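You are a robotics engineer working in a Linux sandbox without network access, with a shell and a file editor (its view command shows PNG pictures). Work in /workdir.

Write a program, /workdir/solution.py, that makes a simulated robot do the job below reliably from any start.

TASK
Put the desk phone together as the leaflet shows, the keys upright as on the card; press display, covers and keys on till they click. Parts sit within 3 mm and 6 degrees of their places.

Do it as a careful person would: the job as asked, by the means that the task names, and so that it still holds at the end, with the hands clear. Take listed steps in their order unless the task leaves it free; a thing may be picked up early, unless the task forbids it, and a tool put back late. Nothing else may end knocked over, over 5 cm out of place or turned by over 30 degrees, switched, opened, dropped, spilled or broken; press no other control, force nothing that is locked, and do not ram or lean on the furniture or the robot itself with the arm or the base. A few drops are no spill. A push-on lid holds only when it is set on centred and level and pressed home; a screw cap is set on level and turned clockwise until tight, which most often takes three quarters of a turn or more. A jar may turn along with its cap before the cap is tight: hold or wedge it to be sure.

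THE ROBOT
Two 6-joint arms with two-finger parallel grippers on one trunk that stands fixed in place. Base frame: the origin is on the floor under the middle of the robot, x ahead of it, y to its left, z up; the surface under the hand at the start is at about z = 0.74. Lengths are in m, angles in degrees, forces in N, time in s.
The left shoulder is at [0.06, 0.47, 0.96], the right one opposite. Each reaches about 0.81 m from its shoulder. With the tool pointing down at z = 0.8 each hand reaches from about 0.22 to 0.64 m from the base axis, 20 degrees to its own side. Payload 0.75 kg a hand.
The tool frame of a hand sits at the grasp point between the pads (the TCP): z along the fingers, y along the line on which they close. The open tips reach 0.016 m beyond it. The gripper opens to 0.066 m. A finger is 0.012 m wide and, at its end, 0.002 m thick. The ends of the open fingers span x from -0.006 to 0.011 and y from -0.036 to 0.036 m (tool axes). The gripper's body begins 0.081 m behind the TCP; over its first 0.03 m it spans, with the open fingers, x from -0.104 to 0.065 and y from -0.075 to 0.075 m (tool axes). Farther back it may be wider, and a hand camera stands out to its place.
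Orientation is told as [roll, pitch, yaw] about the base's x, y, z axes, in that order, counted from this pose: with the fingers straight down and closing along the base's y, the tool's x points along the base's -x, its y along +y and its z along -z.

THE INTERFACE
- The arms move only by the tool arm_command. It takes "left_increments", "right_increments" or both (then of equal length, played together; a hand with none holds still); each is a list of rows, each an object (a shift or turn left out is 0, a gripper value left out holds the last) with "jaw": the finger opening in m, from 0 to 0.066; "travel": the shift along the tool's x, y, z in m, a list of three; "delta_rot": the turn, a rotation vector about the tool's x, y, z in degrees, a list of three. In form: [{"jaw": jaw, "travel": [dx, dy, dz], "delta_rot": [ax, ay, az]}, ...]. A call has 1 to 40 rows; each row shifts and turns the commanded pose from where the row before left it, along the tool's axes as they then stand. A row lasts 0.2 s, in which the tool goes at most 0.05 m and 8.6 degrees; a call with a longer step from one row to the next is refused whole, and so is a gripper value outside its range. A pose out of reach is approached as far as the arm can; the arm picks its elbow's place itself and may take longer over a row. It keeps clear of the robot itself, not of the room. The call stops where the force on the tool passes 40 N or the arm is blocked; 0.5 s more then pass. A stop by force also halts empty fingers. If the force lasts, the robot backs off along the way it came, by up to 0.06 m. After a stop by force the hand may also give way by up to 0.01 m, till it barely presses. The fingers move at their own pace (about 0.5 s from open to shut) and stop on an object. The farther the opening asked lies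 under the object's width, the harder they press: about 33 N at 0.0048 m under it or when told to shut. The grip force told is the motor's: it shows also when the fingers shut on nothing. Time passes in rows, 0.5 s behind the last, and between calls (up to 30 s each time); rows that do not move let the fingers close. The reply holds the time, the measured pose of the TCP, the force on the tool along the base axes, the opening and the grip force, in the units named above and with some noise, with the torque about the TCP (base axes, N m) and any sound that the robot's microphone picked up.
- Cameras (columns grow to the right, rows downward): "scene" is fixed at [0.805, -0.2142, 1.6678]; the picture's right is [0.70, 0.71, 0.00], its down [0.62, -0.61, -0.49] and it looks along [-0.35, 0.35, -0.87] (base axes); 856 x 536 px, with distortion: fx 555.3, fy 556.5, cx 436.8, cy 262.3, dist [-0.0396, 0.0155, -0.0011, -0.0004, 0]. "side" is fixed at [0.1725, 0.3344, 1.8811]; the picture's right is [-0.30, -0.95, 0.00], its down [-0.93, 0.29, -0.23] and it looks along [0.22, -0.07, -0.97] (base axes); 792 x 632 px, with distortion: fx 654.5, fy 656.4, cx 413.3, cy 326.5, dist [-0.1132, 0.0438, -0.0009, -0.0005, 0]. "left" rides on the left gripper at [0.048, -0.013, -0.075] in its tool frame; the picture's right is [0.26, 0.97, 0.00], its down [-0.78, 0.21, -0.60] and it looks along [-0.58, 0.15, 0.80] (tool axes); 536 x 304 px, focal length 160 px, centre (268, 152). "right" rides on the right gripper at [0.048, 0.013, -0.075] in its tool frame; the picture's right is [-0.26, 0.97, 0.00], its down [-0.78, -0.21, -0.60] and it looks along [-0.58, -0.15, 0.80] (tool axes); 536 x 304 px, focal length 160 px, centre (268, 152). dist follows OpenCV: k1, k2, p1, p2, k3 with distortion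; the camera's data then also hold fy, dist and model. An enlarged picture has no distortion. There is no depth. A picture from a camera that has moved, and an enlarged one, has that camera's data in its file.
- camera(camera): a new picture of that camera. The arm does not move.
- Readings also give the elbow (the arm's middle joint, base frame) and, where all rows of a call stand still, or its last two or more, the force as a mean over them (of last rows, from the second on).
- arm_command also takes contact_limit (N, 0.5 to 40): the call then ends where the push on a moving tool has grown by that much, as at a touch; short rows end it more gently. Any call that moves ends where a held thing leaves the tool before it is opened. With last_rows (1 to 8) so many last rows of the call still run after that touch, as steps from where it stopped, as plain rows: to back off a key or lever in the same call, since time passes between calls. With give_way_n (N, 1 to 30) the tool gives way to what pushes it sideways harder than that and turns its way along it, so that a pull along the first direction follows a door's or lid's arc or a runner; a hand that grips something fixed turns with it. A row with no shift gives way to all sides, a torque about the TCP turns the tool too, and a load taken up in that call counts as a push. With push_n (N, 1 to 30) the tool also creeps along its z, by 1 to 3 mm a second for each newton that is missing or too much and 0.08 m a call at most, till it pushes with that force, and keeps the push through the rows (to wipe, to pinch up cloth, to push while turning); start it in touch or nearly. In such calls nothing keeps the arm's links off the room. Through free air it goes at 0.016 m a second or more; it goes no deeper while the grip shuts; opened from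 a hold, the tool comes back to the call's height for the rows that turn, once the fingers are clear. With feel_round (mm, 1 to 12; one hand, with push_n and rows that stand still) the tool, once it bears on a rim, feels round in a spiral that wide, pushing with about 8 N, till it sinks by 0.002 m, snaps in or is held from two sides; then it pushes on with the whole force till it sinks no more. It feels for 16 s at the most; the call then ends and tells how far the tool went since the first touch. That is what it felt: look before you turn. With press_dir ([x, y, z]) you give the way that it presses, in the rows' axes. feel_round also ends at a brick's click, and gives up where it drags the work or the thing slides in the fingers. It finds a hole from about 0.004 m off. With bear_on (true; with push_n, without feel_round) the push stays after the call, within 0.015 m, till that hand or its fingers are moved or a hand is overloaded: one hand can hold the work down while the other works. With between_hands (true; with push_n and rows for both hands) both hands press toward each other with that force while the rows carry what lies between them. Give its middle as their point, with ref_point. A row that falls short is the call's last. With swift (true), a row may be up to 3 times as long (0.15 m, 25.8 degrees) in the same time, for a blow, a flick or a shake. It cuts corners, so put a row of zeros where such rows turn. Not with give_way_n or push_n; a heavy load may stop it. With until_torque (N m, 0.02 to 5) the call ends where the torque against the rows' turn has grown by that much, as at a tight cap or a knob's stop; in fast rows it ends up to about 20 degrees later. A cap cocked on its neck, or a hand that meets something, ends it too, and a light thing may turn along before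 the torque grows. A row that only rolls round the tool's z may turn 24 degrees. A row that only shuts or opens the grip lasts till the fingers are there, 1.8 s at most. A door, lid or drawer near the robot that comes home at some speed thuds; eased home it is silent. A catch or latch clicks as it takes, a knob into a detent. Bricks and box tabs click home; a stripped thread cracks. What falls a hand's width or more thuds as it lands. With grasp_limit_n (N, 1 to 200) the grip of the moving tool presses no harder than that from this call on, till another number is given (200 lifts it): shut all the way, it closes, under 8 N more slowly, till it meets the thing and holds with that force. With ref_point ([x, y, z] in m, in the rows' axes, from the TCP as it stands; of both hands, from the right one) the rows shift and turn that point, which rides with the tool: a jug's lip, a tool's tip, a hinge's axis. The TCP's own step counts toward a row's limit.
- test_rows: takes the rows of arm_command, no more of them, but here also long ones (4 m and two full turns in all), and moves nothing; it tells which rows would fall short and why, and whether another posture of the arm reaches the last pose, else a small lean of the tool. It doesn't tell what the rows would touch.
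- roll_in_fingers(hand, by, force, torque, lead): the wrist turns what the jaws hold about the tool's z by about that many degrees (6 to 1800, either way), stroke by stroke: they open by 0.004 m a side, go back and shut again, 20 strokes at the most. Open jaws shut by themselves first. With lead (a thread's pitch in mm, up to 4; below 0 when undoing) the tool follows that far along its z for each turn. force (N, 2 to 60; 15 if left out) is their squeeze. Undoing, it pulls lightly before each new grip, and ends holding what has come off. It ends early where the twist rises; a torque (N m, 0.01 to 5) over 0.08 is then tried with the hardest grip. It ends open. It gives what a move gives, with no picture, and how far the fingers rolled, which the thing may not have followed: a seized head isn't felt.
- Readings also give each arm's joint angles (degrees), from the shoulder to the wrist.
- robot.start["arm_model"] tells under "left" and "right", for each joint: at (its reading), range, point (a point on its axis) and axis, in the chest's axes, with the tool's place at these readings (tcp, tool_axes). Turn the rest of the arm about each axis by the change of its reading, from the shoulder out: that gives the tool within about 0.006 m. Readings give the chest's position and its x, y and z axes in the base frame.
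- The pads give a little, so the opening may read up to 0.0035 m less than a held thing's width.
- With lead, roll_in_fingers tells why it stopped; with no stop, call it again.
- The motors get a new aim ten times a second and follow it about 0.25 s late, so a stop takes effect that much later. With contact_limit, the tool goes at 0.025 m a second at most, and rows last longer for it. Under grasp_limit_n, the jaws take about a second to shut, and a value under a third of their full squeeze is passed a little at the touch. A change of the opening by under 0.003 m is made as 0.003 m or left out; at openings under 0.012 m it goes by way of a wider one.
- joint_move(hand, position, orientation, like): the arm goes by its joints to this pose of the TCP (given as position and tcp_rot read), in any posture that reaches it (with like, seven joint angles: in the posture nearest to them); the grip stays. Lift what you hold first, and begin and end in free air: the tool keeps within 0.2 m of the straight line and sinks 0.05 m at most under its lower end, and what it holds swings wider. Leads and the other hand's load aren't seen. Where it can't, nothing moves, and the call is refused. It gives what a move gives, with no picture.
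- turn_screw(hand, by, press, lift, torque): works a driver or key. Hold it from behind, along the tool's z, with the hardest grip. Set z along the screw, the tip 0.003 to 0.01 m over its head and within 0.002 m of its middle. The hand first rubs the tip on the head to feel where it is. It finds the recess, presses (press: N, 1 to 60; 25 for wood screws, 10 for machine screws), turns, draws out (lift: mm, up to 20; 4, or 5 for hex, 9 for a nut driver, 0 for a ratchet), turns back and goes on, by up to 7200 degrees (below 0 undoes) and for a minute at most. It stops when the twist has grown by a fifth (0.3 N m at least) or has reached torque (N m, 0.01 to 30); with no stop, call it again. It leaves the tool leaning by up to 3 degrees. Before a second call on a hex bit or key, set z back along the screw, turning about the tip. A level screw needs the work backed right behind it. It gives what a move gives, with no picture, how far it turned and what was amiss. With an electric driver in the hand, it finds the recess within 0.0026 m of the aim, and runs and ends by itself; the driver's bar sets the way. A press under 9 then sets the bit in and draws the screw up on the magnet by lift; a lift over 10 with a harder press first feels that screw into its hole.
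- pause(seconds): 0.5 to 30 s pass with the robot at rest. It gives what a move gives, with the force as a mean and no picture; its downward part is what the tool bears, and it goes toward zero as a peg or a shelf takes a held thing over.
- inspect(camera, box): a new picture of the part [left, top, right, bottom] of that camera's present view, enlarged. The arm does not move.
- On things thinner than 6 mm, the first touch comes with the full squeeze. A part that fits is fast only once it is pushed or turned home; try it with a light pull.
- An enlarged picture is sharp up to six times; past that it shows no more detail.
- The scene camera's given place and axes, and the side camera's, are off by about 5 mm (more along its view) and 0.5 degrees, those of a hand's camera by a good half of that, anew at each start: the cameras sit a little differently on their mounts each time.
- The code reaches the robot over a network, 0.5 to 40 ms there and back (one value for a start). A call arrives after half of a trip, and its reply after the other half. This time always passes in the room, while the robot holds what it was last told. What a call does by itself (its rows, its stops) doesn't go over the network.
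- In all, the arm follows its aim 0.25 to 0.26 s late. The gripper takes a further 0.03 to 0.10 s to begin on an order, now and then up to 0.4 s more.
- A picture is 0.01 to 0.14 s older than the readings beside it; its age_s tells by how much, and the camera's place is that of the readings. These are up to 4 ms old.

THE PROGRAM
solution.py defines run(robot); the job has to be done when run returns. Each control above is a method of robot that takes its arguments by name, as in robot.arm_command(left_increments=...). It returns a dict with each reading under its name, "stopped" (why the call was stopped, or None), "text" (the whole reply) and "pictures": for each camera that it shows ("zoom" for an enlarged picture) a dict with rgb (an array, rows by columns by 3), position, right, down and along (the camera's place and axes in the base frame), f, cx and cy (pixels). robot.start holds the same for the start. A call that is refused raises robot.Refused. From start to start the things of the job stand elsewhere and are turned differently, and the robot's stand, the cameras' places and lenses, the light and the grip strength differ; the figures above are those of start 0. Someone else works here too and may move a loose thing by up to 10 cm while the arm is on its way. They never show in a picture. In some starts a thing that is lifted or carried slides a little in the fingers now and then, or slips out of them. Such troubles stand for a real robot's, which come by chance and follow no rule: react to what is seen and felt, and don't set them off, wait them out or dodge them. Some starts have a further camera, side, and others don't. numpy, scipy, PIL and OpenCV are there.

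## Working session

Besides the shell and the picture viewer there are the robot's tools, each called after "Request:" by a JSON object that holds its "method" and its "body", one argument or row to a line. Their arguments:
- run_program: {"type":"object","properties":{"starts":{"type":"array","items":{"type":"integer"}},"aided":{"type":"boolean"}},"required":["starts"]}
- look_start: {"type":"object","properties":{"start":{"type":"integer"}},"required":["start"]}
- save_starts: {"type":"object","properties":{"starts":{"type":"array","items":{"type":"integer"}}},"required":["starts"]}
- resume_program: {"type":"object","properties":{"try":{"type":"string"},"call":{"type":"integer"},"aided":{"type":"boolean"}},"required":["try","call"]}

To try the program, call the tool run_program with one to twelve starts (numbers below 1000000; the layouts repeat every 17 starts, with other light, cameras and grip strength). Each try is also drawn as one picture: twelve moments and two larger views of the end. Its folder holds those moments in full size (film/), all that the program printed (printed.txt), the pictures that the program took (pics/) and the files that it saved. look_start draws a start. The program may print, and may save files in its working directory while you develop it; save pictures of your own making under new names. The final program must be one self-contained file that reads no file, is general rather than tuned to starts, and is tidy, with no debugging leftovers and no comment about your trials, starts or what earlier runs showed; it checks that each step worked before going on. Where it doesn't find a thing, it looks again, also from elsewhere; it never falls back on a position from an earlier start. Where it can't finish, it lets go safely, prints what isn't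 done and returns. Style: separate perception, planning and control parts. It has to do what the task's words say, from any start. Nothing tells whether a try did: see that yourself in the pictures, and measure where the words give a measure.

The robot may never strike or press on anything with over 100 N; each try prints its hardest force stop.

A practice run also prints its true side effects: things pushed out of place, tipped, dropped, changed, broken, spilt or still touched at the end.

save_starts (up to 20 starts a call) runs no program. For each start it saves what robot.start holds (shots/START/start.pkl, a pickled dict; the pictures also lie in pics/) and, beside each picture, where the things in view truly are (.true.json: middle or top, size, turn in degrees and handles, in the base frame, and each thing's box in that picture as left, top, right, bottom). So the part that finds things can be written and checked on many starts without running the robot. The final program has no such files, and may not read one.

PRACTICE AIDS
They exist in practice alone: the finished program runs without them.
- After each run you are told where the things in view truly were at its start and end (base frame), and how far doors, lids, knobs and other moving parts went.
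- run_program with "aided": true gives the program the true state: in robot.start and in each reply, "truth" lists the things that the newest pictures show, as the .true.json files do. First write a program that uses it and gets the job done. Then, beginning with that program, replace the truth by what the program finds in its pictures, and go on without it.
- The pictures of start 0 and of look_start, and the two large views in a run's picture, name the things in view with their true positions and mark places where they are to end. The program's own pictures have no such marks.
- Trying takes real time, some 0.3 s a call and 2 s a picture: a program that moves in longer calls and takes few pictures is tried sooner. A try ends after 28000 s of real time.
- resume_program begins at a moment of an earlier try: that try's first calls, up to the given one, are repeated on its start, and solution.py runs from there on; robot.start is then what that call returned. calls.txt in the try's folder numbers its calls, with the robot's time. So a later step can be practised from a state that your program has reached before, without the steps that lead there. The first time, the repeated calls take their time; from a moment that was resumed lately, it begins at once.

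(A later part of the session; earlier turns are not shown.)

View /workdir/view/scenes0.jpg

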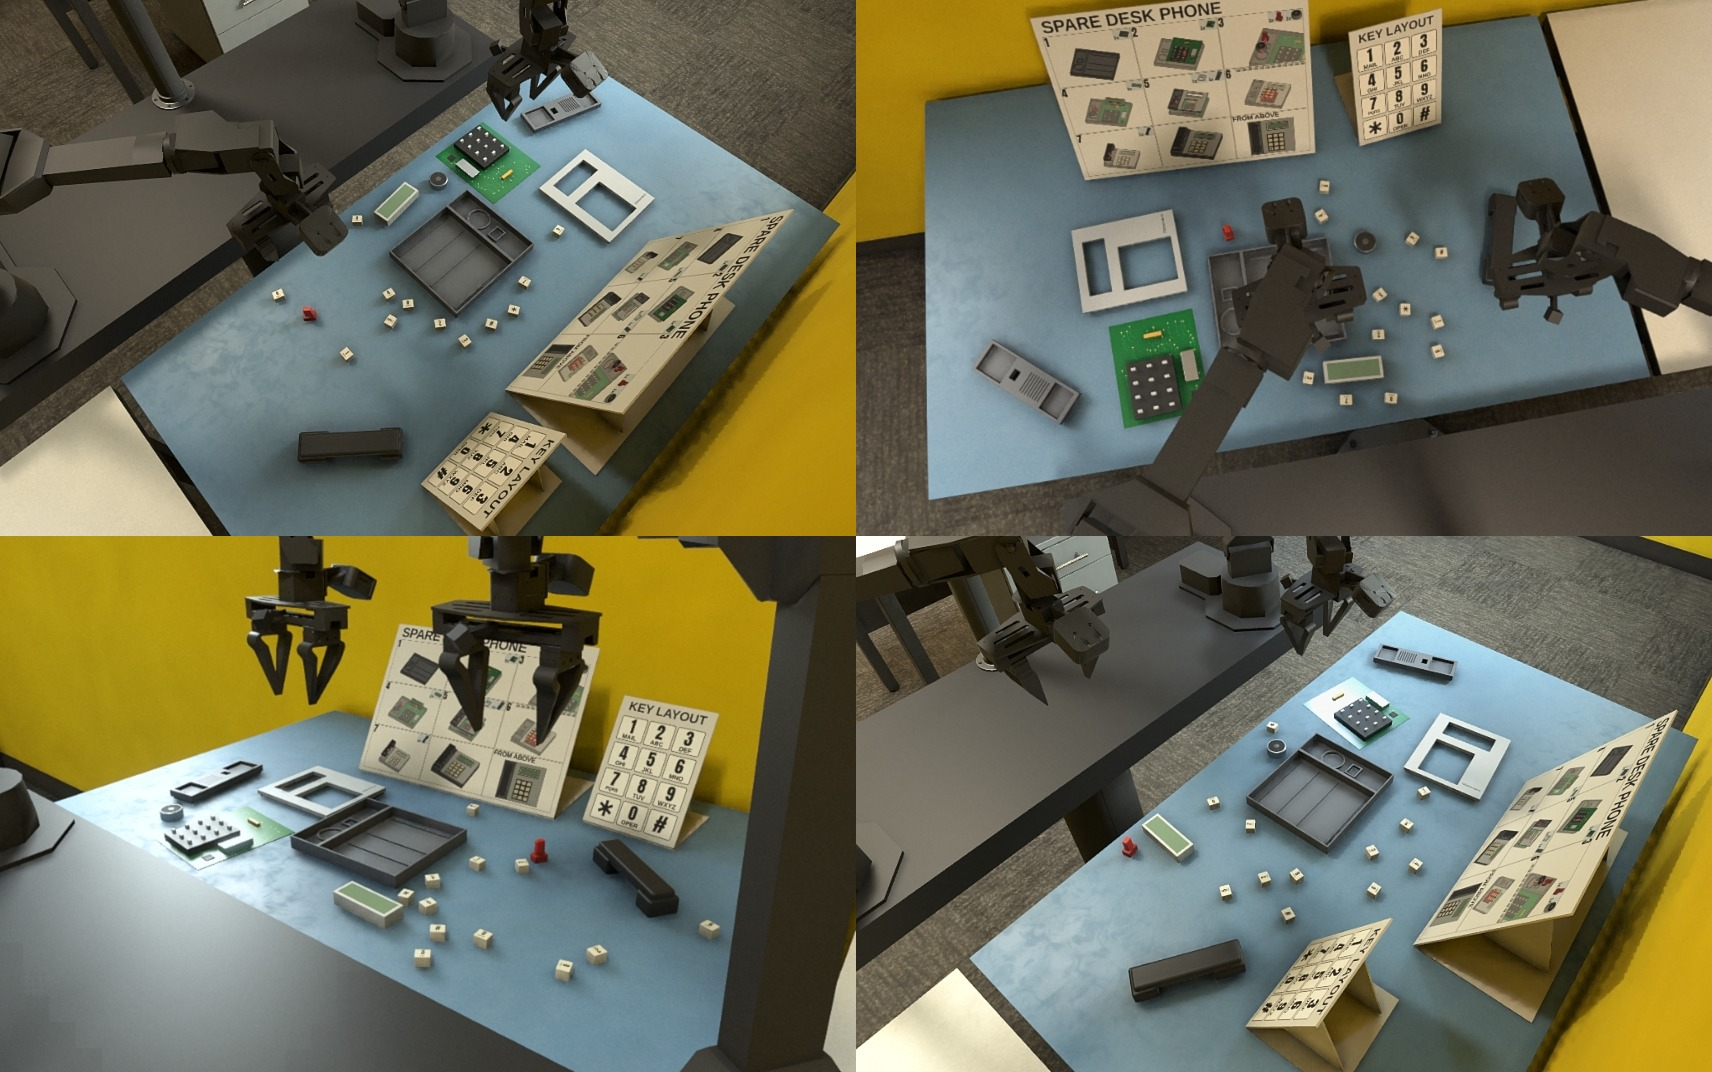

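View /workdir/view/scenes1.jpg

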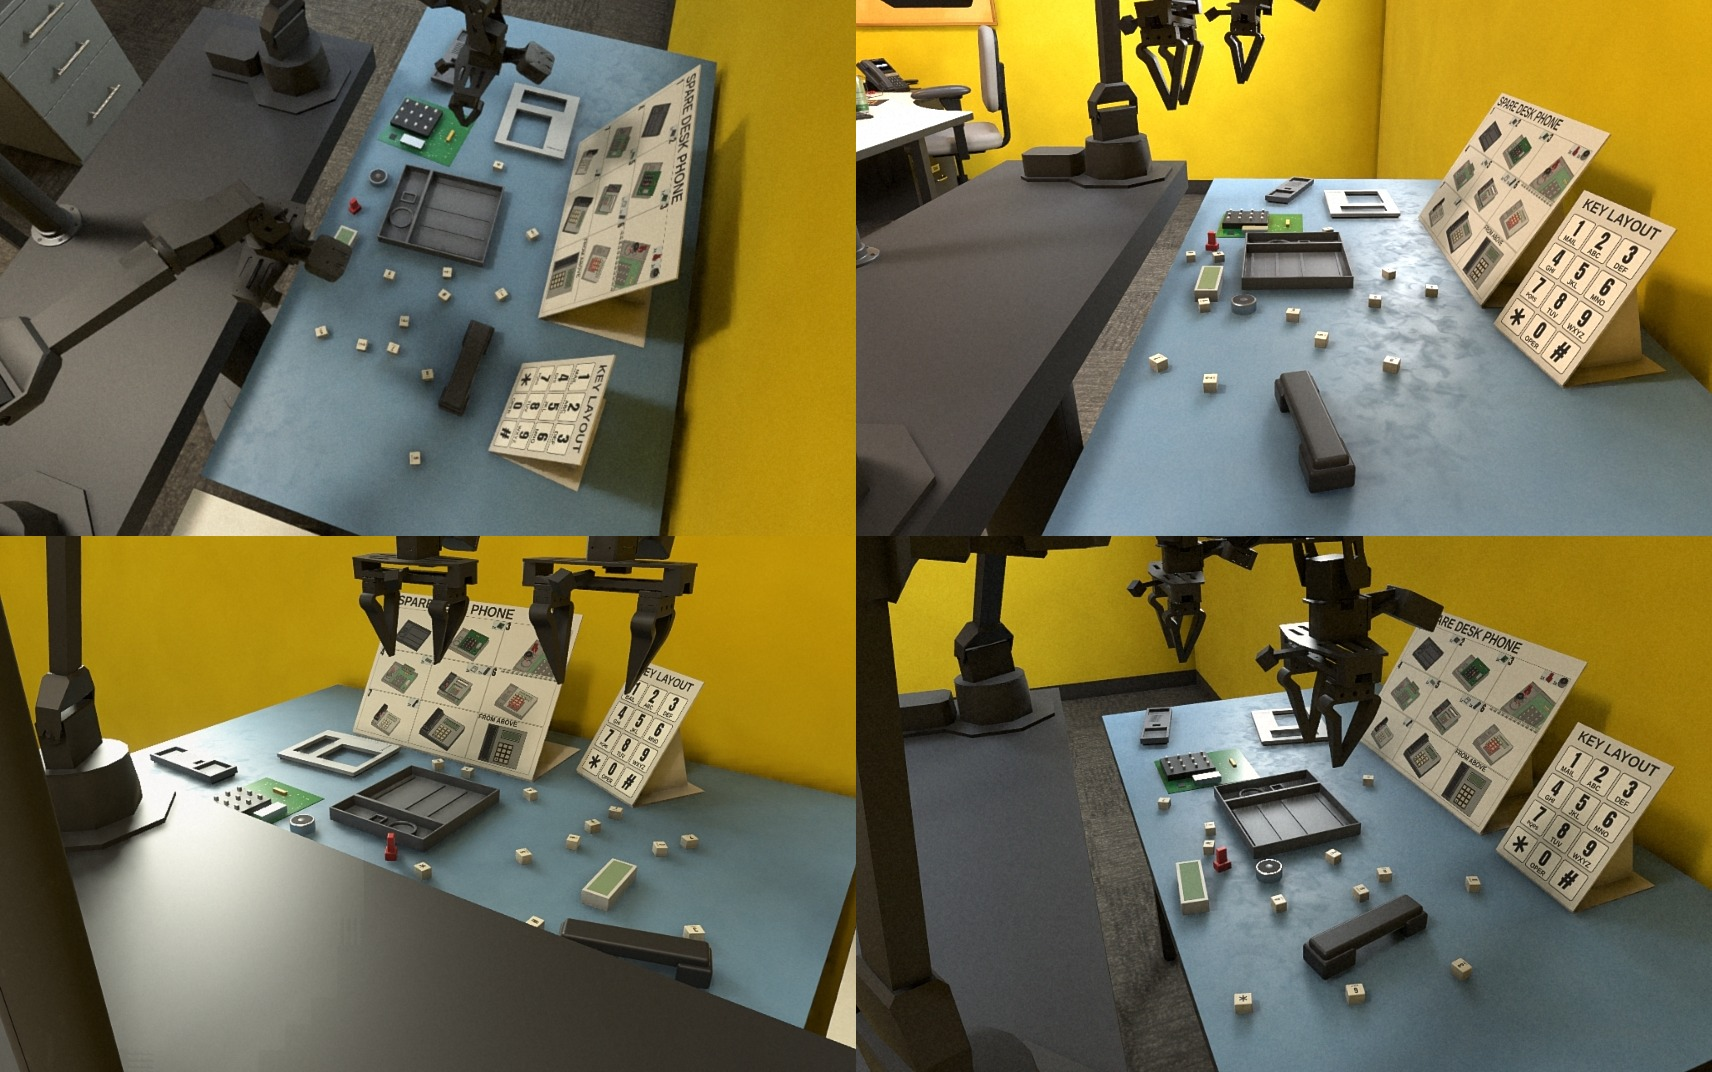

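View /workdir/view/scenes2.jpg

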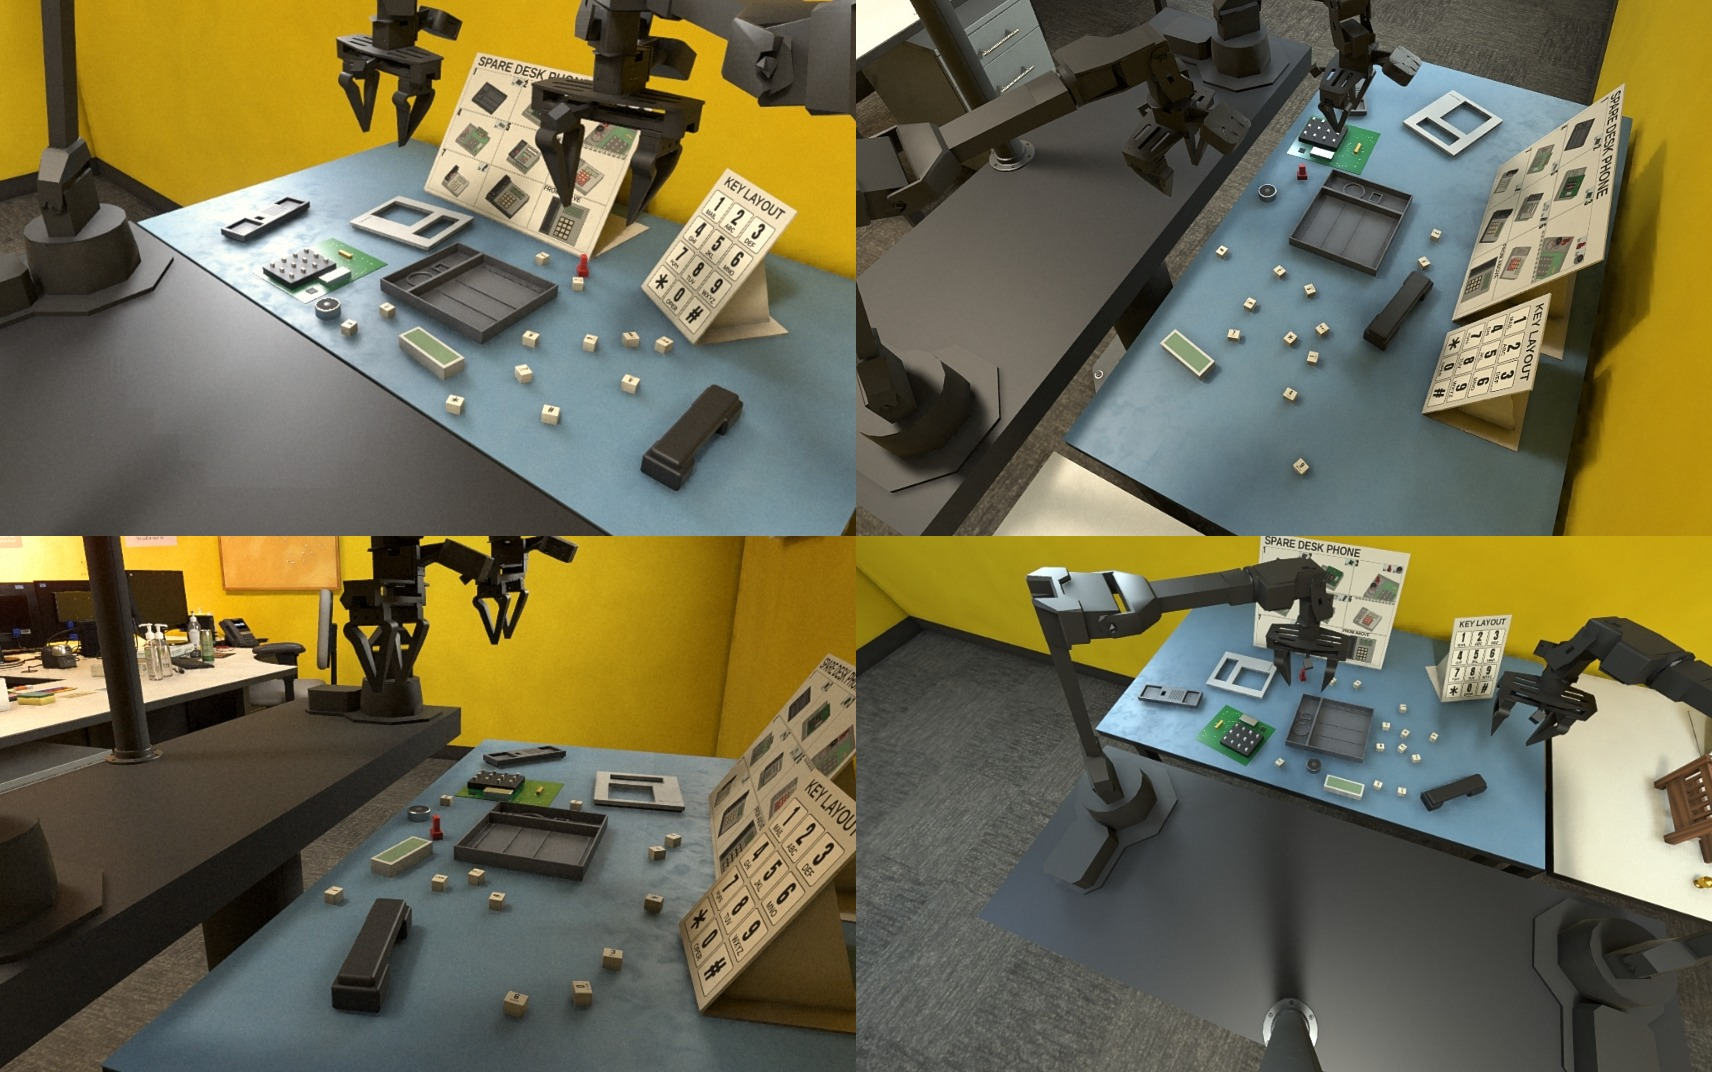

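View /workdir/view/scenes3.jpg

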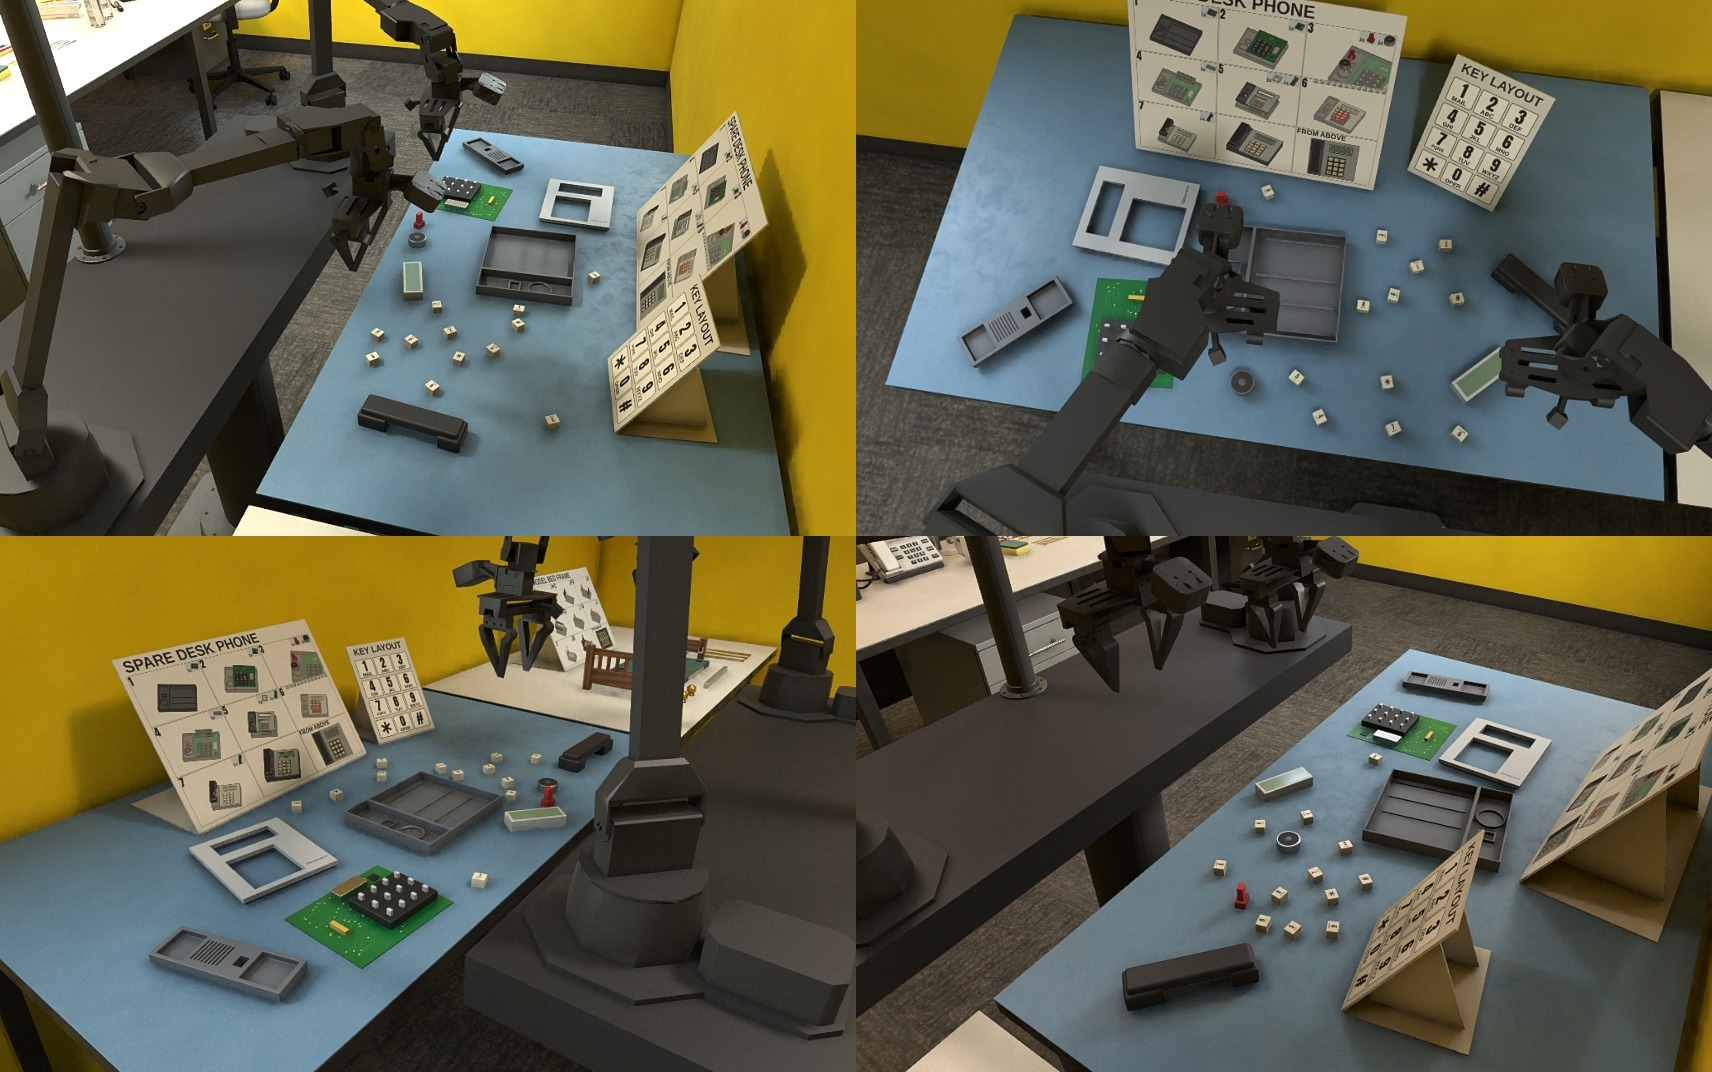

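```bash
cd /workdir; cat > dev/list2.py <<'EOF'
import pickle, json, glob, numpy as np, cv2
ims=[]
allth={}
for s in range(17):
    d=pickle.load(open(f'shots/{s}/start.pkl','rb'))
    th={}
    for f in glob.glob(f'shots/{s}/pics/*.true.json'):
        for t in json.load(open(f))['things']: th[t['name']]=t
    for n,t in th.items(): allth.setdefault(n,[]).append((s,*t['centre'][:2],t['yaw']))
    p=d['pictures']['side']
    print(s,p['position'],p['f'],p['rgb'].shape,p['dist'], d['pictures']['scene']['dist'], d['pictures']['left']['f'],d['pictures']['left']['rgb'].shape, d['pictures']['right']['f'])
    ims.append(cv2.resize(p['rgb'],(396,316),interpolation=cv2.INTER_AREA)[:,:,::-1])
while len(ims)<20: ims.append(np.zeros_like(ims[0]))
cv2.imwrite('view/sides.jpg',np.vstack([np.hstack(ims[k:k+5]) for k in range(0,20,5)]),[cv2.IMWRITE_JPEG_QUALITY,92])
for n,v in allth.items():
    if 'keycap' in n: continue
    print(n, ' '.join(f'{s}:({x:.2f},{y:.2f},{w:.0f})' for s,x,y,w in v))
k=np.array([r[1:3] for n,v in allth.items() if 'keycap' in n for r in v]); print(k.min(0),k.max(0)); print(list(allth))
EOF
python3 dev/list2.py
```

```text
0 [0.1725 0.3344 1.8811] 654.5 (632, 792, 3) [-0.1132  0.0438 -0.0009 -0.0005  0.    ] [-0.0396  0.0155 -0.0011 -0.0004  0.    ] 159.9 (304, 536, 3) 159.9
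1 [ 0.6913 -0.5001  1.4194] 656.5 (632, 792, 3) [-0.1132  0.0438 -0.0009 -0.0005  0.    ] [-0.0396  0.0155 -0.0011 -0.0004  0.    ] 159.9 (304, 536, 3) 159.9
2 [0.2249 0.1335 1.8689] 686.7 (632, 792, 3) [-0.1132  0.0438 -0.0009 -0.0005  0.    ] [-0.0396  0.0155 -0.0011 -0.0004  0.    ] 159.9 (304, 536, 3) 159.9
3 [ 0.2927 -0.7017  1.1864] 685.9 (632, 792, 3) [-0.1132  0.0438 -0.0009 -0.0005  0.    ] [-0.0396  0.0155 -0.0011 -0.0004  0.    ] 159.9 (304, 536, 3) 159.9
4 [0.209  0.3357 1.8734] 677.3 (632, 792, 3) [-0.1132  0.0438 -0.0009 -0.0005  0.    ] [-0.0396  0.0155 -0.0011 -0.0004  0.    ] 159.9 (304, 536, 3) 159.9
5 [-0.0642  0.2438  2.228 ] 748.6 (632, 792, 3) [-0.1132  0.0438 -0.0009 -0.0005  0.    ] [-0.0396  0.0155 -0.0011 -0.0004  0.    ] 159.9 (304, 536, 3) 159.9
6 [0.0928 1.1929 1.1239] 735.6 (632, 792, 3) [-0.1132  0.0438 -0.0009 -0.0005  0.    ] [-0.0396  0.0155 -0.0011 -0.0004  0.    ] 159.9 (304, 536, 3) 159.9
7 [0.1812 0.0568 1.8869] 659.0 (632, 792, 3) [-0.1132  0.0438 -0.0009 -0.0005  0.    ] [-0.0396  0.0155 -0.0011 -0.0004  0.    ] 159.9 (304, 536, 3) 159.9
8 [0.1759 0.1741 1.8441] 624.8 (632, 792, 3) [-0.1132  0.0438 -0.0009 -0.0005  0.    ] [-0.0396  0.0155 -0.0011 -0.0004  0.    ] 159.9 (304, 536, 3) 159.9
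9 [ 0.0667 -0.5545  2.0598] 779.9 (632, 792, 3) [-0.1132  0.0438 -0.0009 -0.0005  0.    ] [-0.0396  0.0155 -0.0011 -0.0004  0.    ] 159.9 (304, 536, 3) 159.9
10 [0.1312 0.0802 1.8654] 640.8 (632, 792, 3) [-0.1132  0.0438 -0.0009 -0.0005  0.    ] [-0.0396  0.0155 -0.0011 -0.0004  0.    ] 159.9 (304, 536, 3) 159.9
11 [ 0.7617 -0.7074  1.2907] 589.1 (632, 792, 3) [-0.1132  0.0438 -0.0009 -0.0005  0.    ] [-0.0396  0.0155 -0.0011 -0.0004  0.    ] 159.9 (304, 536, 3) 159.9
12 [ 0.0691 -0.9059  1.4305] 779.9 (632, 792, 3) [-0.1132  0.0438 -0.0009 -0.0005  0.    ] [-0.0396  0.0155 -0.0011 -0.0004  0.    ] 159.9 (304, 536, 3) 159.9
13 [0.7875 0.123  1.8226] 726.3 (632, 792, 3) [-0.1132  0.0438 -0.0009 -0.0005  0.    ] [-0.0396  0.0155 -0.0011 -0.0004  0.    ] 159.9 (304, 536, 3) 159.9
14 [0.2862 0.2235 1.8798] 631.3 (632, 792, 3) [-0.1132  0.0438 -0.0009 -0.0005  0.    ] [-0.0396  0.0155 -0.0011 -0.0004  0.    ] 159.9 (304, 536, 3) 159.9
15 [ 0.186  -0.6679  1.4116] 594.6 (632, 792, 3) [-0.1132  0.0438 -0.0009 -0.0005  0.    ] [-0.0396  0.0155 -0.0011 -0.0004  0.    ] 159.9 (304, 536, 3) 159.9
16 [0.7422 0.241  1.8478] 613.9 (632, 792, 3) [-0.1132  0.0438 -0.0009 -0.0005  0.    ] [-0.0396  0.0155 -0.0011 -0.0004  0.    ] 159.9 (304, 536, 3) 159.9
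phone tub 0:(0.45,0.20,-90) 1:(0.45,0.25,-90) 2:(0.50,0.17,-89) 3:(0.47,0.19,-89) 4:(0.44,0.29,2) 5:(0.43,0.22,-87) 6:(0.47,0.25,0) 7:(0.49,0.06,-89) 8:(0.50,0.17,-90) 9:(0.45,0.21,-90) 10:(0.46,0.08,-94) 11:(0.48,0.13,-86) 12:(0.56,0.27,93) 13:(0.51,0.32,-88) 14:(0.49,0.25,-90) 15:(0.59,0.16,-168) 16:(0.50,0.32,-86)
circuit board 0:(0.32,0.40,-91) 1:(0.36,0.46,-86) 2:(0.37,0.39,-97) 3:(0.39,0.42,79) 4:(0.34,0.49,-97) 5:(0.36,0.43,-90) 6:(0.33,0.47,-92) 7:(0.41,0.28,-90) 8:(0.39,0.40,-89) 9:(0.33,0.41,-87) 10:(0.36,0.32,-93) 11:(0.38,0.37,-12) 12:(0.38,0.50,-98) 13:(0.40,0.53,-85) 14:(0.39,0.51,-3) 15:(0.41,0.39,-88) 16:(0.38,0.54,-90)
phone speaker 0:(0.29,0.28,159) 1:(0.52,0.08,155) 2:(0.36,0.52,-126) 3:(0.34,0.22,-2) 4:(0.28,0.33,14) 5:(0.35,0.05,-75) 6:(0.31,0.35,-48) 7:(0.41,-0.09,164) 8:(0.32,0.28,6) 9:(0.26,0.20,136) 10:(0.25,0.12,-89) 11:(0.34,0.13,-166) 12:(0.32,0.29,172) 13:(0.34,0.34,102) 14:(0.37,0.03,143) 15:(0.41,-0.02,-41) 16:(0.34,0.41,-141)
hook plunger 0:(0.35,-0.09,50) 1:(0.57,0.31,12) 2:(0.61,-0.05,150) 3:(0.30,-0.12,-77) 4:(0.26,0.25,64) 5:(0.27,0.29,169) 6:(0.33,0.19,-147) 7:(0.36,-0.05,13) 8:(0.68,0.08,43) 9:(0.30,0.28,-152) 10:(0.31,0.05,123) 11:(0.64,0.26,36) 12:(0.30,0.36,-110) 13:(0.64,0.43,-80) 14:(0.34,0.09,-104) 15:(0.42,-0.15,111) 16:(0.30,0.20,149)
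spare handset 0:(0.58,-0.18,139) 1:(0.48,-0.15,71) 2:(0.63,-0.19,-38) 3:(0.53,-0.21,-34) 4:(0.57,0.00,-4) 5:(0.45,-0.25,-166) 6:(0.30,-0.17,18) 7:(0.48,-0.27,103) 8:(0.43,-0.23,-90) 9:(0.61,0.05,168) 10:(0.36,-0.29,-169) 11:(0.38,-0.22,-140) 12:(0.44,-0.19,84) 13:(0.55,-0.10,-36) 14:(0.38,-0.15,178) 15:(0.45,-0.30,139) 16:(0.45,-0.12,-66)
phone display 0:(0.28,0.18,-83) 1:(0.30,0.14,-94) 2:(0.35,0.06,-92) 3:(0.33,-0.06,-4) 4:(0.27,0.15,-96) 5:(0.29,0.12,-89) 6:(0.42,-0.09,180) 7:(0.30,-0.09,-98) 8:(0.34,0.10,-96) 9:(0.31,-0.19,-14) 10:(0.29,-0.05,75) 11:(0.31,0.04,-89) 12:(0.35,0.16,-73) 13:(0.41,-0.02,-47) 14:(0.33,0.17,-131) 15:(0.32,0.10,-116) 16:(0.35,0.26,-86)
cradle cover 0:(0.34,0.62,163) 1:(0.37,0.68,-39) 2:(0.50,0.58,-83) 3:(0.40,0.63,-72) 4:(0.34,0.71,173) 5:(0.41,0.66,160) 6:(0.37,0.69,179) 7:(0.37,0.52,166) 8:(0.43,0.62,103) 9:(0.29,0.59,26) 10:(0.34,0.54,136) 11:(0.43,0.60,9) 12:(0.40,0.70,48) 13:(0.39,0.72,-136) 14:(0.45,0.69,106) 15:(0.42,0.59,-80) 16:(0.36,0.74,-149)
keypad cover 0:(0.54,0.49,90) 1:(0.55,0.49,3) 2:(0.59,0.39,0) 3:(0.62,0.43,7) 4:(0.56,0.58,0) 5:(0.57,0.56,-178) 6:(0.57,0.51,4) 7:(0.64,0.42,169) 8:(0.62,0.41,-171) 9:(0.55,0.59,157) 10:(0.59,0.38,4) 11:(0.59,0.44,1) 12:(0.63,0.53,-1) 13:(0.60,0.57,-4) 14:(0.60,0.51,-102) 15:(0.60,0.41,-2) 16:(0.59,0.57,22)
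[ 0.241 -0.354] [0.689 0.435]
['phone tub', 'circuit board', 'phone speaker', 'hook plunger', 'spare handset', 'phone display', 'cradle cover', 'keypad cover', 'eight keycap', 'star keycap', 'three keycap', 'five keycap', 'pound keycap', 'one keycap', 'seven keycap', 'zero keycap']
```

View /workdir/view/sides.jpg

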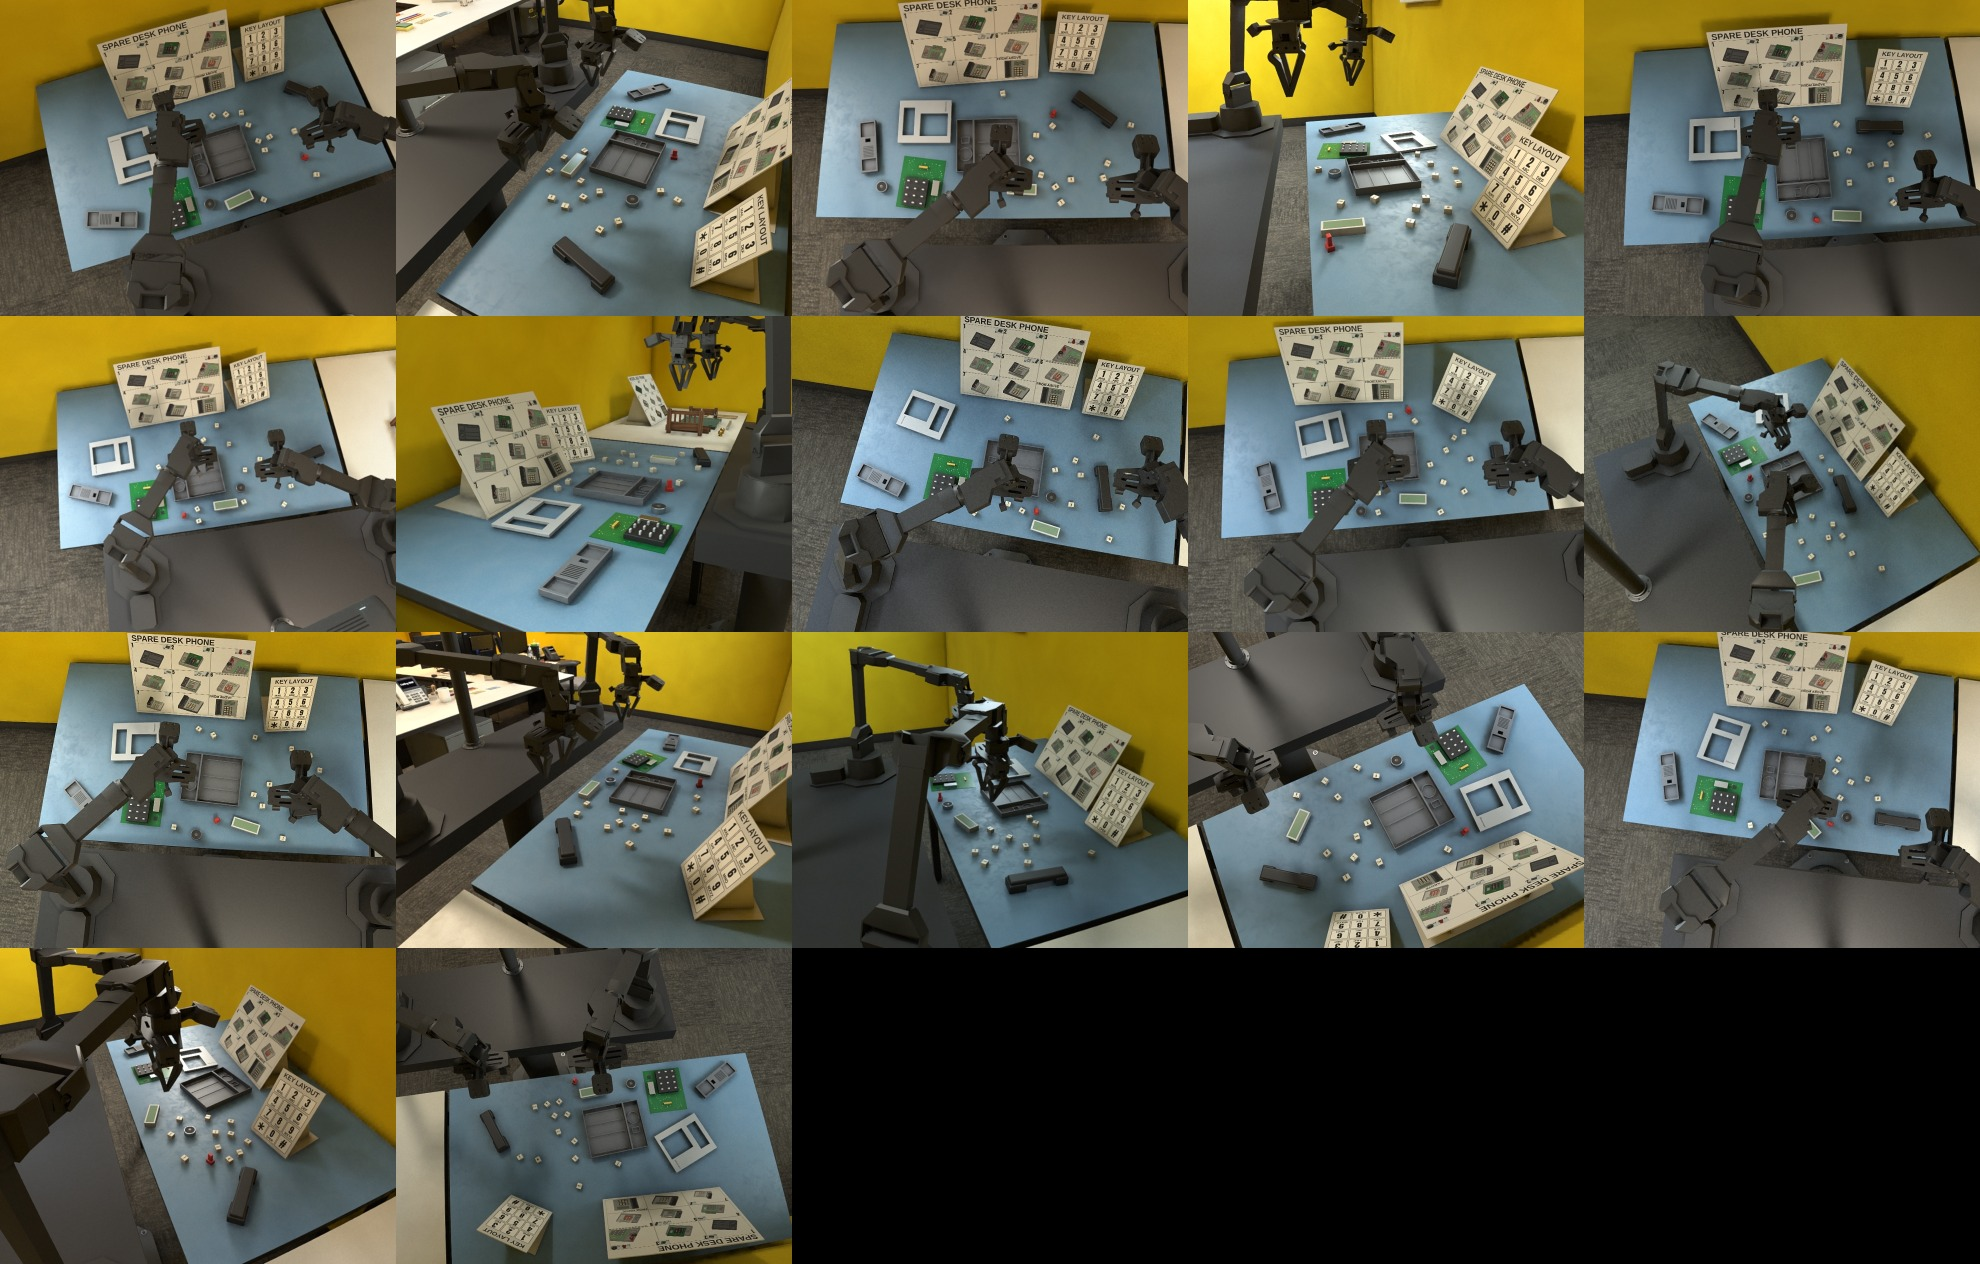

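```bash
cd /workdir; cat > solution.py <<'EOF'
import numpy as np, cv2, time
def run(robot):
    print([m for m in dir(robot) if not m.startswith('_')])
    def z(cam, box, name):
        t=time.time()
        r=robot.inspect(camera=cam, box=box)
        p=r['pictures']['zoom']
        print(name, p['rgb'].shape, {k:v for k,v in p.items() if k!='rgb'}, time.time()-t, r.get('time_s'))
        cv2.imwrite(name+'.png', p['rgb'][:,:,::-1])
        return r
    r=z('scene',[270,0,560,190],'leaf_all'); print(r['text']); print(list(r))
    z('scene',[275,0,415,90],'leaf_a')
    z('scene',[415,10,555,100],'leaf_b')
    z('scene',[275,50,415,140],'leaf_c')
    z('scene',[405,60,545,150],'leaf_d')
    z('scene',[275,90,415,180],'leaf_e')
    z('scene',[395,105,535,195],'leaf_f')
    z('scene',[545,50,705,215],'card')
    z('scene',[450,20,530,100],'small')
    z('left',[200,100,330,200],'lz')
EOF
```

```text
(no output)
```

Request:
{"method": "run_program", "body": {
  "starts": [13]
}}

```text
start 13: the program ran to its end; ended at 1 s after 10 calls; force stops 0; side effects: none; picture: runs/002_start13/film.png
truly, at the start (base frame, m): phone tub middle [0.51, 0.315, 0.752], turned -88.0 degrees; circuit board middle [0.401, 0.529, 0.751], turned -85.0 degrees; phone speaker middle [0.344, 0.343, 0.748], turned 102.0 degrees; hook plunger middle [0.644, 0.43, 0.757], turned -80.0 degrees; spare handset middle [0.545, -0.104, 0.758], turned -36.0 degrees; phone display middle [0.407, -0.019, 0.75], turned -47.0 degrees; cradle cover middle [0.388, 0.717, 0.749], turned -136.0 degrees; keypad cover middle [0.597, 0.566, 0.746], turned -4.0 degrees; eight keycap middle [0.492, 0.174, 0.747], turned -92.0 degrees; star keycap middle [0.376, 0.124, 0.747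], turned -164.0 degrees; three keycap middle [0.616, 0.157, 0.747], turned 0.0 degrees; five keycap middle [0.364, 0.262, 0.747], turned -122.0 degrees; pound keycap middle [0.525, 0.026, 0.747], turned 109.0 degrees; one keycap middle [0.571, 0.095, 0.747], turned 114.0 degrees; seven keycap middle [0.308, 0.108, 0.747], turned -59.0 degrees; zero keycap middle [0.67, 0.356, 0.747], turned -148.0 degrees
truly, at the end (base frame, m): phone tub middle [0.51, 0.315, 0.752], turned -88.0 degrees; circuit board middle [0.401, 0.529, 0.751], turned -85.0 degrees; phone speaker middle [0.344, 0.343, 0.748], turned 102.0 degrees; hook plunger middle [0.644, 0.43, 0.757], turned -80.0 degrees; spare handset middle [0.545, -0.104, 0.758], turned -36.0 degrees; phone display middle [0.407, -0.019, 0.75], turned -47.0 degrees; cradle cover middle [0.388, 0.717, 0.749], turned -136.0 degrees; keypad cover middle [0.597, 0.566, 0.746], turned -4.0 degrees; eight keycap middle [0.492, 0.174, 0.747], turned -92.0 degrees; star keycap middle [0.376, 0.124, 0.747], turned -164.0 degrees; three keycap middle [0.616, 0.157, 0.747], turned 0.0 degrees; five keycap middle [0.364, 0.262, 0.747], turned -122.0 degrees; pound keycap middle [0.525, 0.026, 0.747], turned 109.0 degrees; one keycap middle [0.571, 0.095, 0.747], turned 114.0 degrees; seven keycap middle [0.308, 0.108, 0.747], turned -59.0 degrees; zero keycap middle [0.67, 0.356, 0.747], turned -148.0 degrees
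, 856, 3) {'position': array([0.1507, 0.2304, 1.8226]), 'right': array([ 0.1478, -0.989 ,  0.    ]), 'down': array([-0.9262, -0.1384, -0.3506]), 'along': array([ 0.3467,  0.0518, -0.9365]), 'f': 4116.3, 'cx': 971.8, 'cy': 1551.3, 'age_s': 0.107} 0.9965007305145264 None
leaf_b (537, 856, 3) {'position': array([0.1507, 0.2304, 1.8226]), 'right': array([ 0.1478, -0.989 ,  0.    ]), 'down': array([-0.9262, -0.1384, -0.3506]), 'along': array([ 0.3467,  0.0518, -0.9365]), 'f': 4127.6, 'cx': 141.4, 'cy': 1495.1, 'age_s': 0.13} 0.9530744552612305 None
leaf_c (537, 856, 3) {'position': array([0.1507, 0.2304, 1.8226]), 'right': array([ 0.1478, -0.989 ,  0.    ]), 'down': array([-0.9262, -0.1384, -0.3506]), 'along': array([ 0.3467,  0.0518, -0.9365]), 'f': 4135.2, 'cx': 973.6, 'cy': 1259.4, 'age_s': 0.11} 0.9674084186553955 None
leaf_d (537, 856, 3) {'position': array([0.1507, 0.2304, 1.8226]), 'right': array([ 0.1478, -0.989 ,  0.    ]), 'down': array([-0.9262, -0.1384, -0.3506]), 'along': array([ 0.3467,  0.0518, -0.9365]), 'f': 4146.6, 'cx': 200.1, 'cy': 1202.1, 'age_s': 0.11} 0.9892945289611816 None
leaf_e (537, 856, 3) {'position': array([0.1507, 0.2304, 1.8226]), 'right': array([ 0.1478, -0.989 ,  0.    ]), 'down': array([-0.9262, -0.1384, -0.3506]), 'along': array([ 0.3467,  0.0518, -0.9365]), 'f': 4150.5, 'cx': 975.1, 'cy': 1024.6, 'age_s': 0.123} 0.9649026393890381 None
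leaf_f (537, 856, 3) {'position': array([0.1507, 0.2304, 1.8226]), 'right': array([ 0.1478, -0.989 ,  0.    ]), 'down': array([-0.9262, -0.1384, -0.3506]), 'along': array([ 0.3467,  0.0518, -0.9365]), 'f': 4158.1, 'cx': 259.4, 'cy': 936.3, 'age_s': 0.113} 0.9264707565307617 None
card (537, 856, 3) {'position': array([0.1507, 0.2304, 1.8226]), 'right': array([ 0.1478, -0.989 ,  0.    ]), 'down': array([-0.9262, -0.1384, -0.3506]), 'along': array([ 0.3467,  0.0518, -0.9365]), 'f': 2253.9, 'cx': -183.5, 'cy': 688.8, 'age_s': 0.126} 1.011998176574707 None
small (537, 856, 3) {'position': array([0.1507, 0.2304, 1.8226]), 'right': array([ 0.1478, -0.989 ,  0.    ]), 'down': array([-0.9262, -0.1384, -0.3506]), 'along': array([ 0.3467,  0.0518, -0.9365]), 'f': 4652.2, 'cx': 72.0, 'cy': 1616.9, 'age_s': 0.126} 0.8976073265075684 None
lz (304, 536, 3) {'position': array([0.3177, 0.3451, 1.0539]), 'right': array([-0.2563,  0.9666,  0.0061]), 'down': array([0.7802, 0.2032, 0.5916]), 'along': array([ 0.5705,  0.1564, -0.8062]), 'f': 486.2, 'cx': 277.1, 'cy': 158.1, 'age_s': 0.103} 0.5418310165405273 None
```

```bash
cd /workdir/runs/002_start13; ls . pics film; head -c 2500 printed.txt; cat calls.txt; python3 -c "
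import cv2,numpy as np
r=lambda n:cv2.imread(n+'.png')
cv2.imwrite('/workdir/view/leaf.jpg',np.vstack([np.hstack([r('leaf_a'),r('leaf_b')]),np.hstack([r('leaf_c'),r('leaf_d')]),np.hstack([r('leaf_e'),r('leaf_f')])]),[1,95])"
```

```text
.:
calls.txt
card.png
film
film.png
leaf_a.png
leaf_all.png
leaf_b.png
leaf_c.png
leaf_d.png
leaf_e.png
leaf_f.png
lz.png
pics
printed.txt
small.png
solution.py

film:
00_0s.png
01_0s.png
02_0s.png
03_0s.png
04_0s.png
05_0s.png
06_1s.png
07_1s.png
08_1s.png
09_1s.png
10_1s.png
11_1s.png

pics:
000_left.json
000_left.png
000_right.json
000_right.png
000_scene.json
000_scene.png
000_side.json
000_side.png
001_zoom.json
001_zoom.png
002_zoom.json
002_zoom.png
003_zoom.json
003_zoom.png
004_zoom.json
004_zoom.png
005_zoom.json
005_zoom.png
006_zoom.json
006_zoom.png
007_zoom.json
007_zoom.png
008_zoom.json
008_zoom.png
009_zoom.json
009_zoom.png
010_zoom.json
010_zoom.png
['Refused', 'start']
leaf_all (537, 856, 3) {'position': array([0.1507, 0.2304, 1.8226]), 'right': array([ 0.1478, -0.989 ,  0.    ]), 'down': array([-0.9262, -0.1384, -0.3506]), 'along': array([ 0.3467,  0.0518, -0.9365]), 'f': 1961.4, 'cx': 489.5, 'cy': 739.2, 'age_s': 0.117} 1.5540637969970703 None
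2.81 times; it has an f, cx and cy of its own
['stopped', 'text', '2.81 times; it has an f, cx and cy of its own', 'pictures']
leaf_a (537, 856, 3) {'position': array([0.1507, 0.2304, 1.8226]), 'right': array([ 0.1478, -0.989 ,  0.    ]), 'down': array([-0.9262, -0.1384, -0.3506]), 'along': array([ 0.3467,  0.0518, -0.9365]), 'f': 4116.3, 'cx': 971.8, 'cy': 1551.3, 'age_s': 0.107} 0.9965007305145264 None
leaf_b (537, 856, 3) {'position': array([0.1507, 0.2304, 1.8226]), 'right': array([ 0.1478, -0.989 ,  0.    ]), 'down': array([-0.9262, -0.1384, -0.3506]), 'along': array([ 0.3467,  0.0518, -0.9365]), 'f': 4127.6, 'cx': 141.4, 'cy': 1495.1, 'age_s': 0.13} 0.9530744552612305 None
leaf_c (537, 856, 3) {'position': array([0.1507, 0.2304, 1.8226]), 'right': array([ 0.1478, -0.989 ,  0.    ]), 'down': array([-0.9262, -0.1384, -0.3506]), 'along': array([ 0.3467,  0.0518, -0.9365]), 'f': 4135.2, 'cx': 973.6, 'cy': 1259.4, 'age_s': 0.11} 0.9674084186553955 None
leaf_d (537, 856, 3) {'position': array([0.1507, 0.2304, 1.8226]), 'right': array([ 0.1478, -0.989 ,  0.    ]), 'down': array([-0.9262, -0.1384, -0.3506]), 'along': array([ 0.3467,  0.0518, -0.9365]), 'f': 4146.6, 'cx': 200.1, 'cy': 1202.1, 'age_s': 0.11} 0.9892945289611816 None
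leaf_e (537, 856, 3) {'position': array([0.1507, 0.2304, 1.8226]), 'right': array([ 0.1478, -0.989 ,  0.    ]), 'down': array([-0.9262, -0.1384, -0.3506]), 'along': array([ 0.3467,  0.0518, -0.9365]), 'f': 4150.5, 'cx': 975.1, 'cy': 1024.6, 'age_s': 0.123} 0.9649026393890381 None
leaf_f (537, 856, 3) {'position': array([0.1507, 0.2304, 1.8226]), 'right': array([ 0.1478, -0.989 ,  0.    ]), 'down': array([-0.9262, -0.1384, -0.3506]), 'along': array([ 0.3467,  0.0518, -0.9365]), 'f': 4158.1, 'cx': 259.4, 'cy': 936.3, 'age_s': 0.113} 0.9264707565307617 None
card (537, 856, 3) {'position': array([0.1507, 0.2304, 1.8226]), 'right': array([ 0.1478, -0.989 ,  0.    ]), 'down': array([-0.9262, -0.1384, -0.3506]), 'along': array([ 0.3467,  0.0518, -0.9365]), 'f': 2253.9, 'cx': -183.5, 'cy': 688.8, 'age_s': 0.126} 1.011998176574707 None
small (537, 856, 3) {'position': array([0.1507, 0.2304, 1.8226]), 'right': array([ 0.1478, -0.989 ,  0.    ]),1 0.1 s inspect
2 0.2 s inspect
3 0.3 s inspect
4 0.4 s inspect
5 0.5 s inspect
6 0.6 s inspect
7 0.7 s inspect
8 0.8 s inspect
9 0.9 s inspect
10 0.9 s inspect
```

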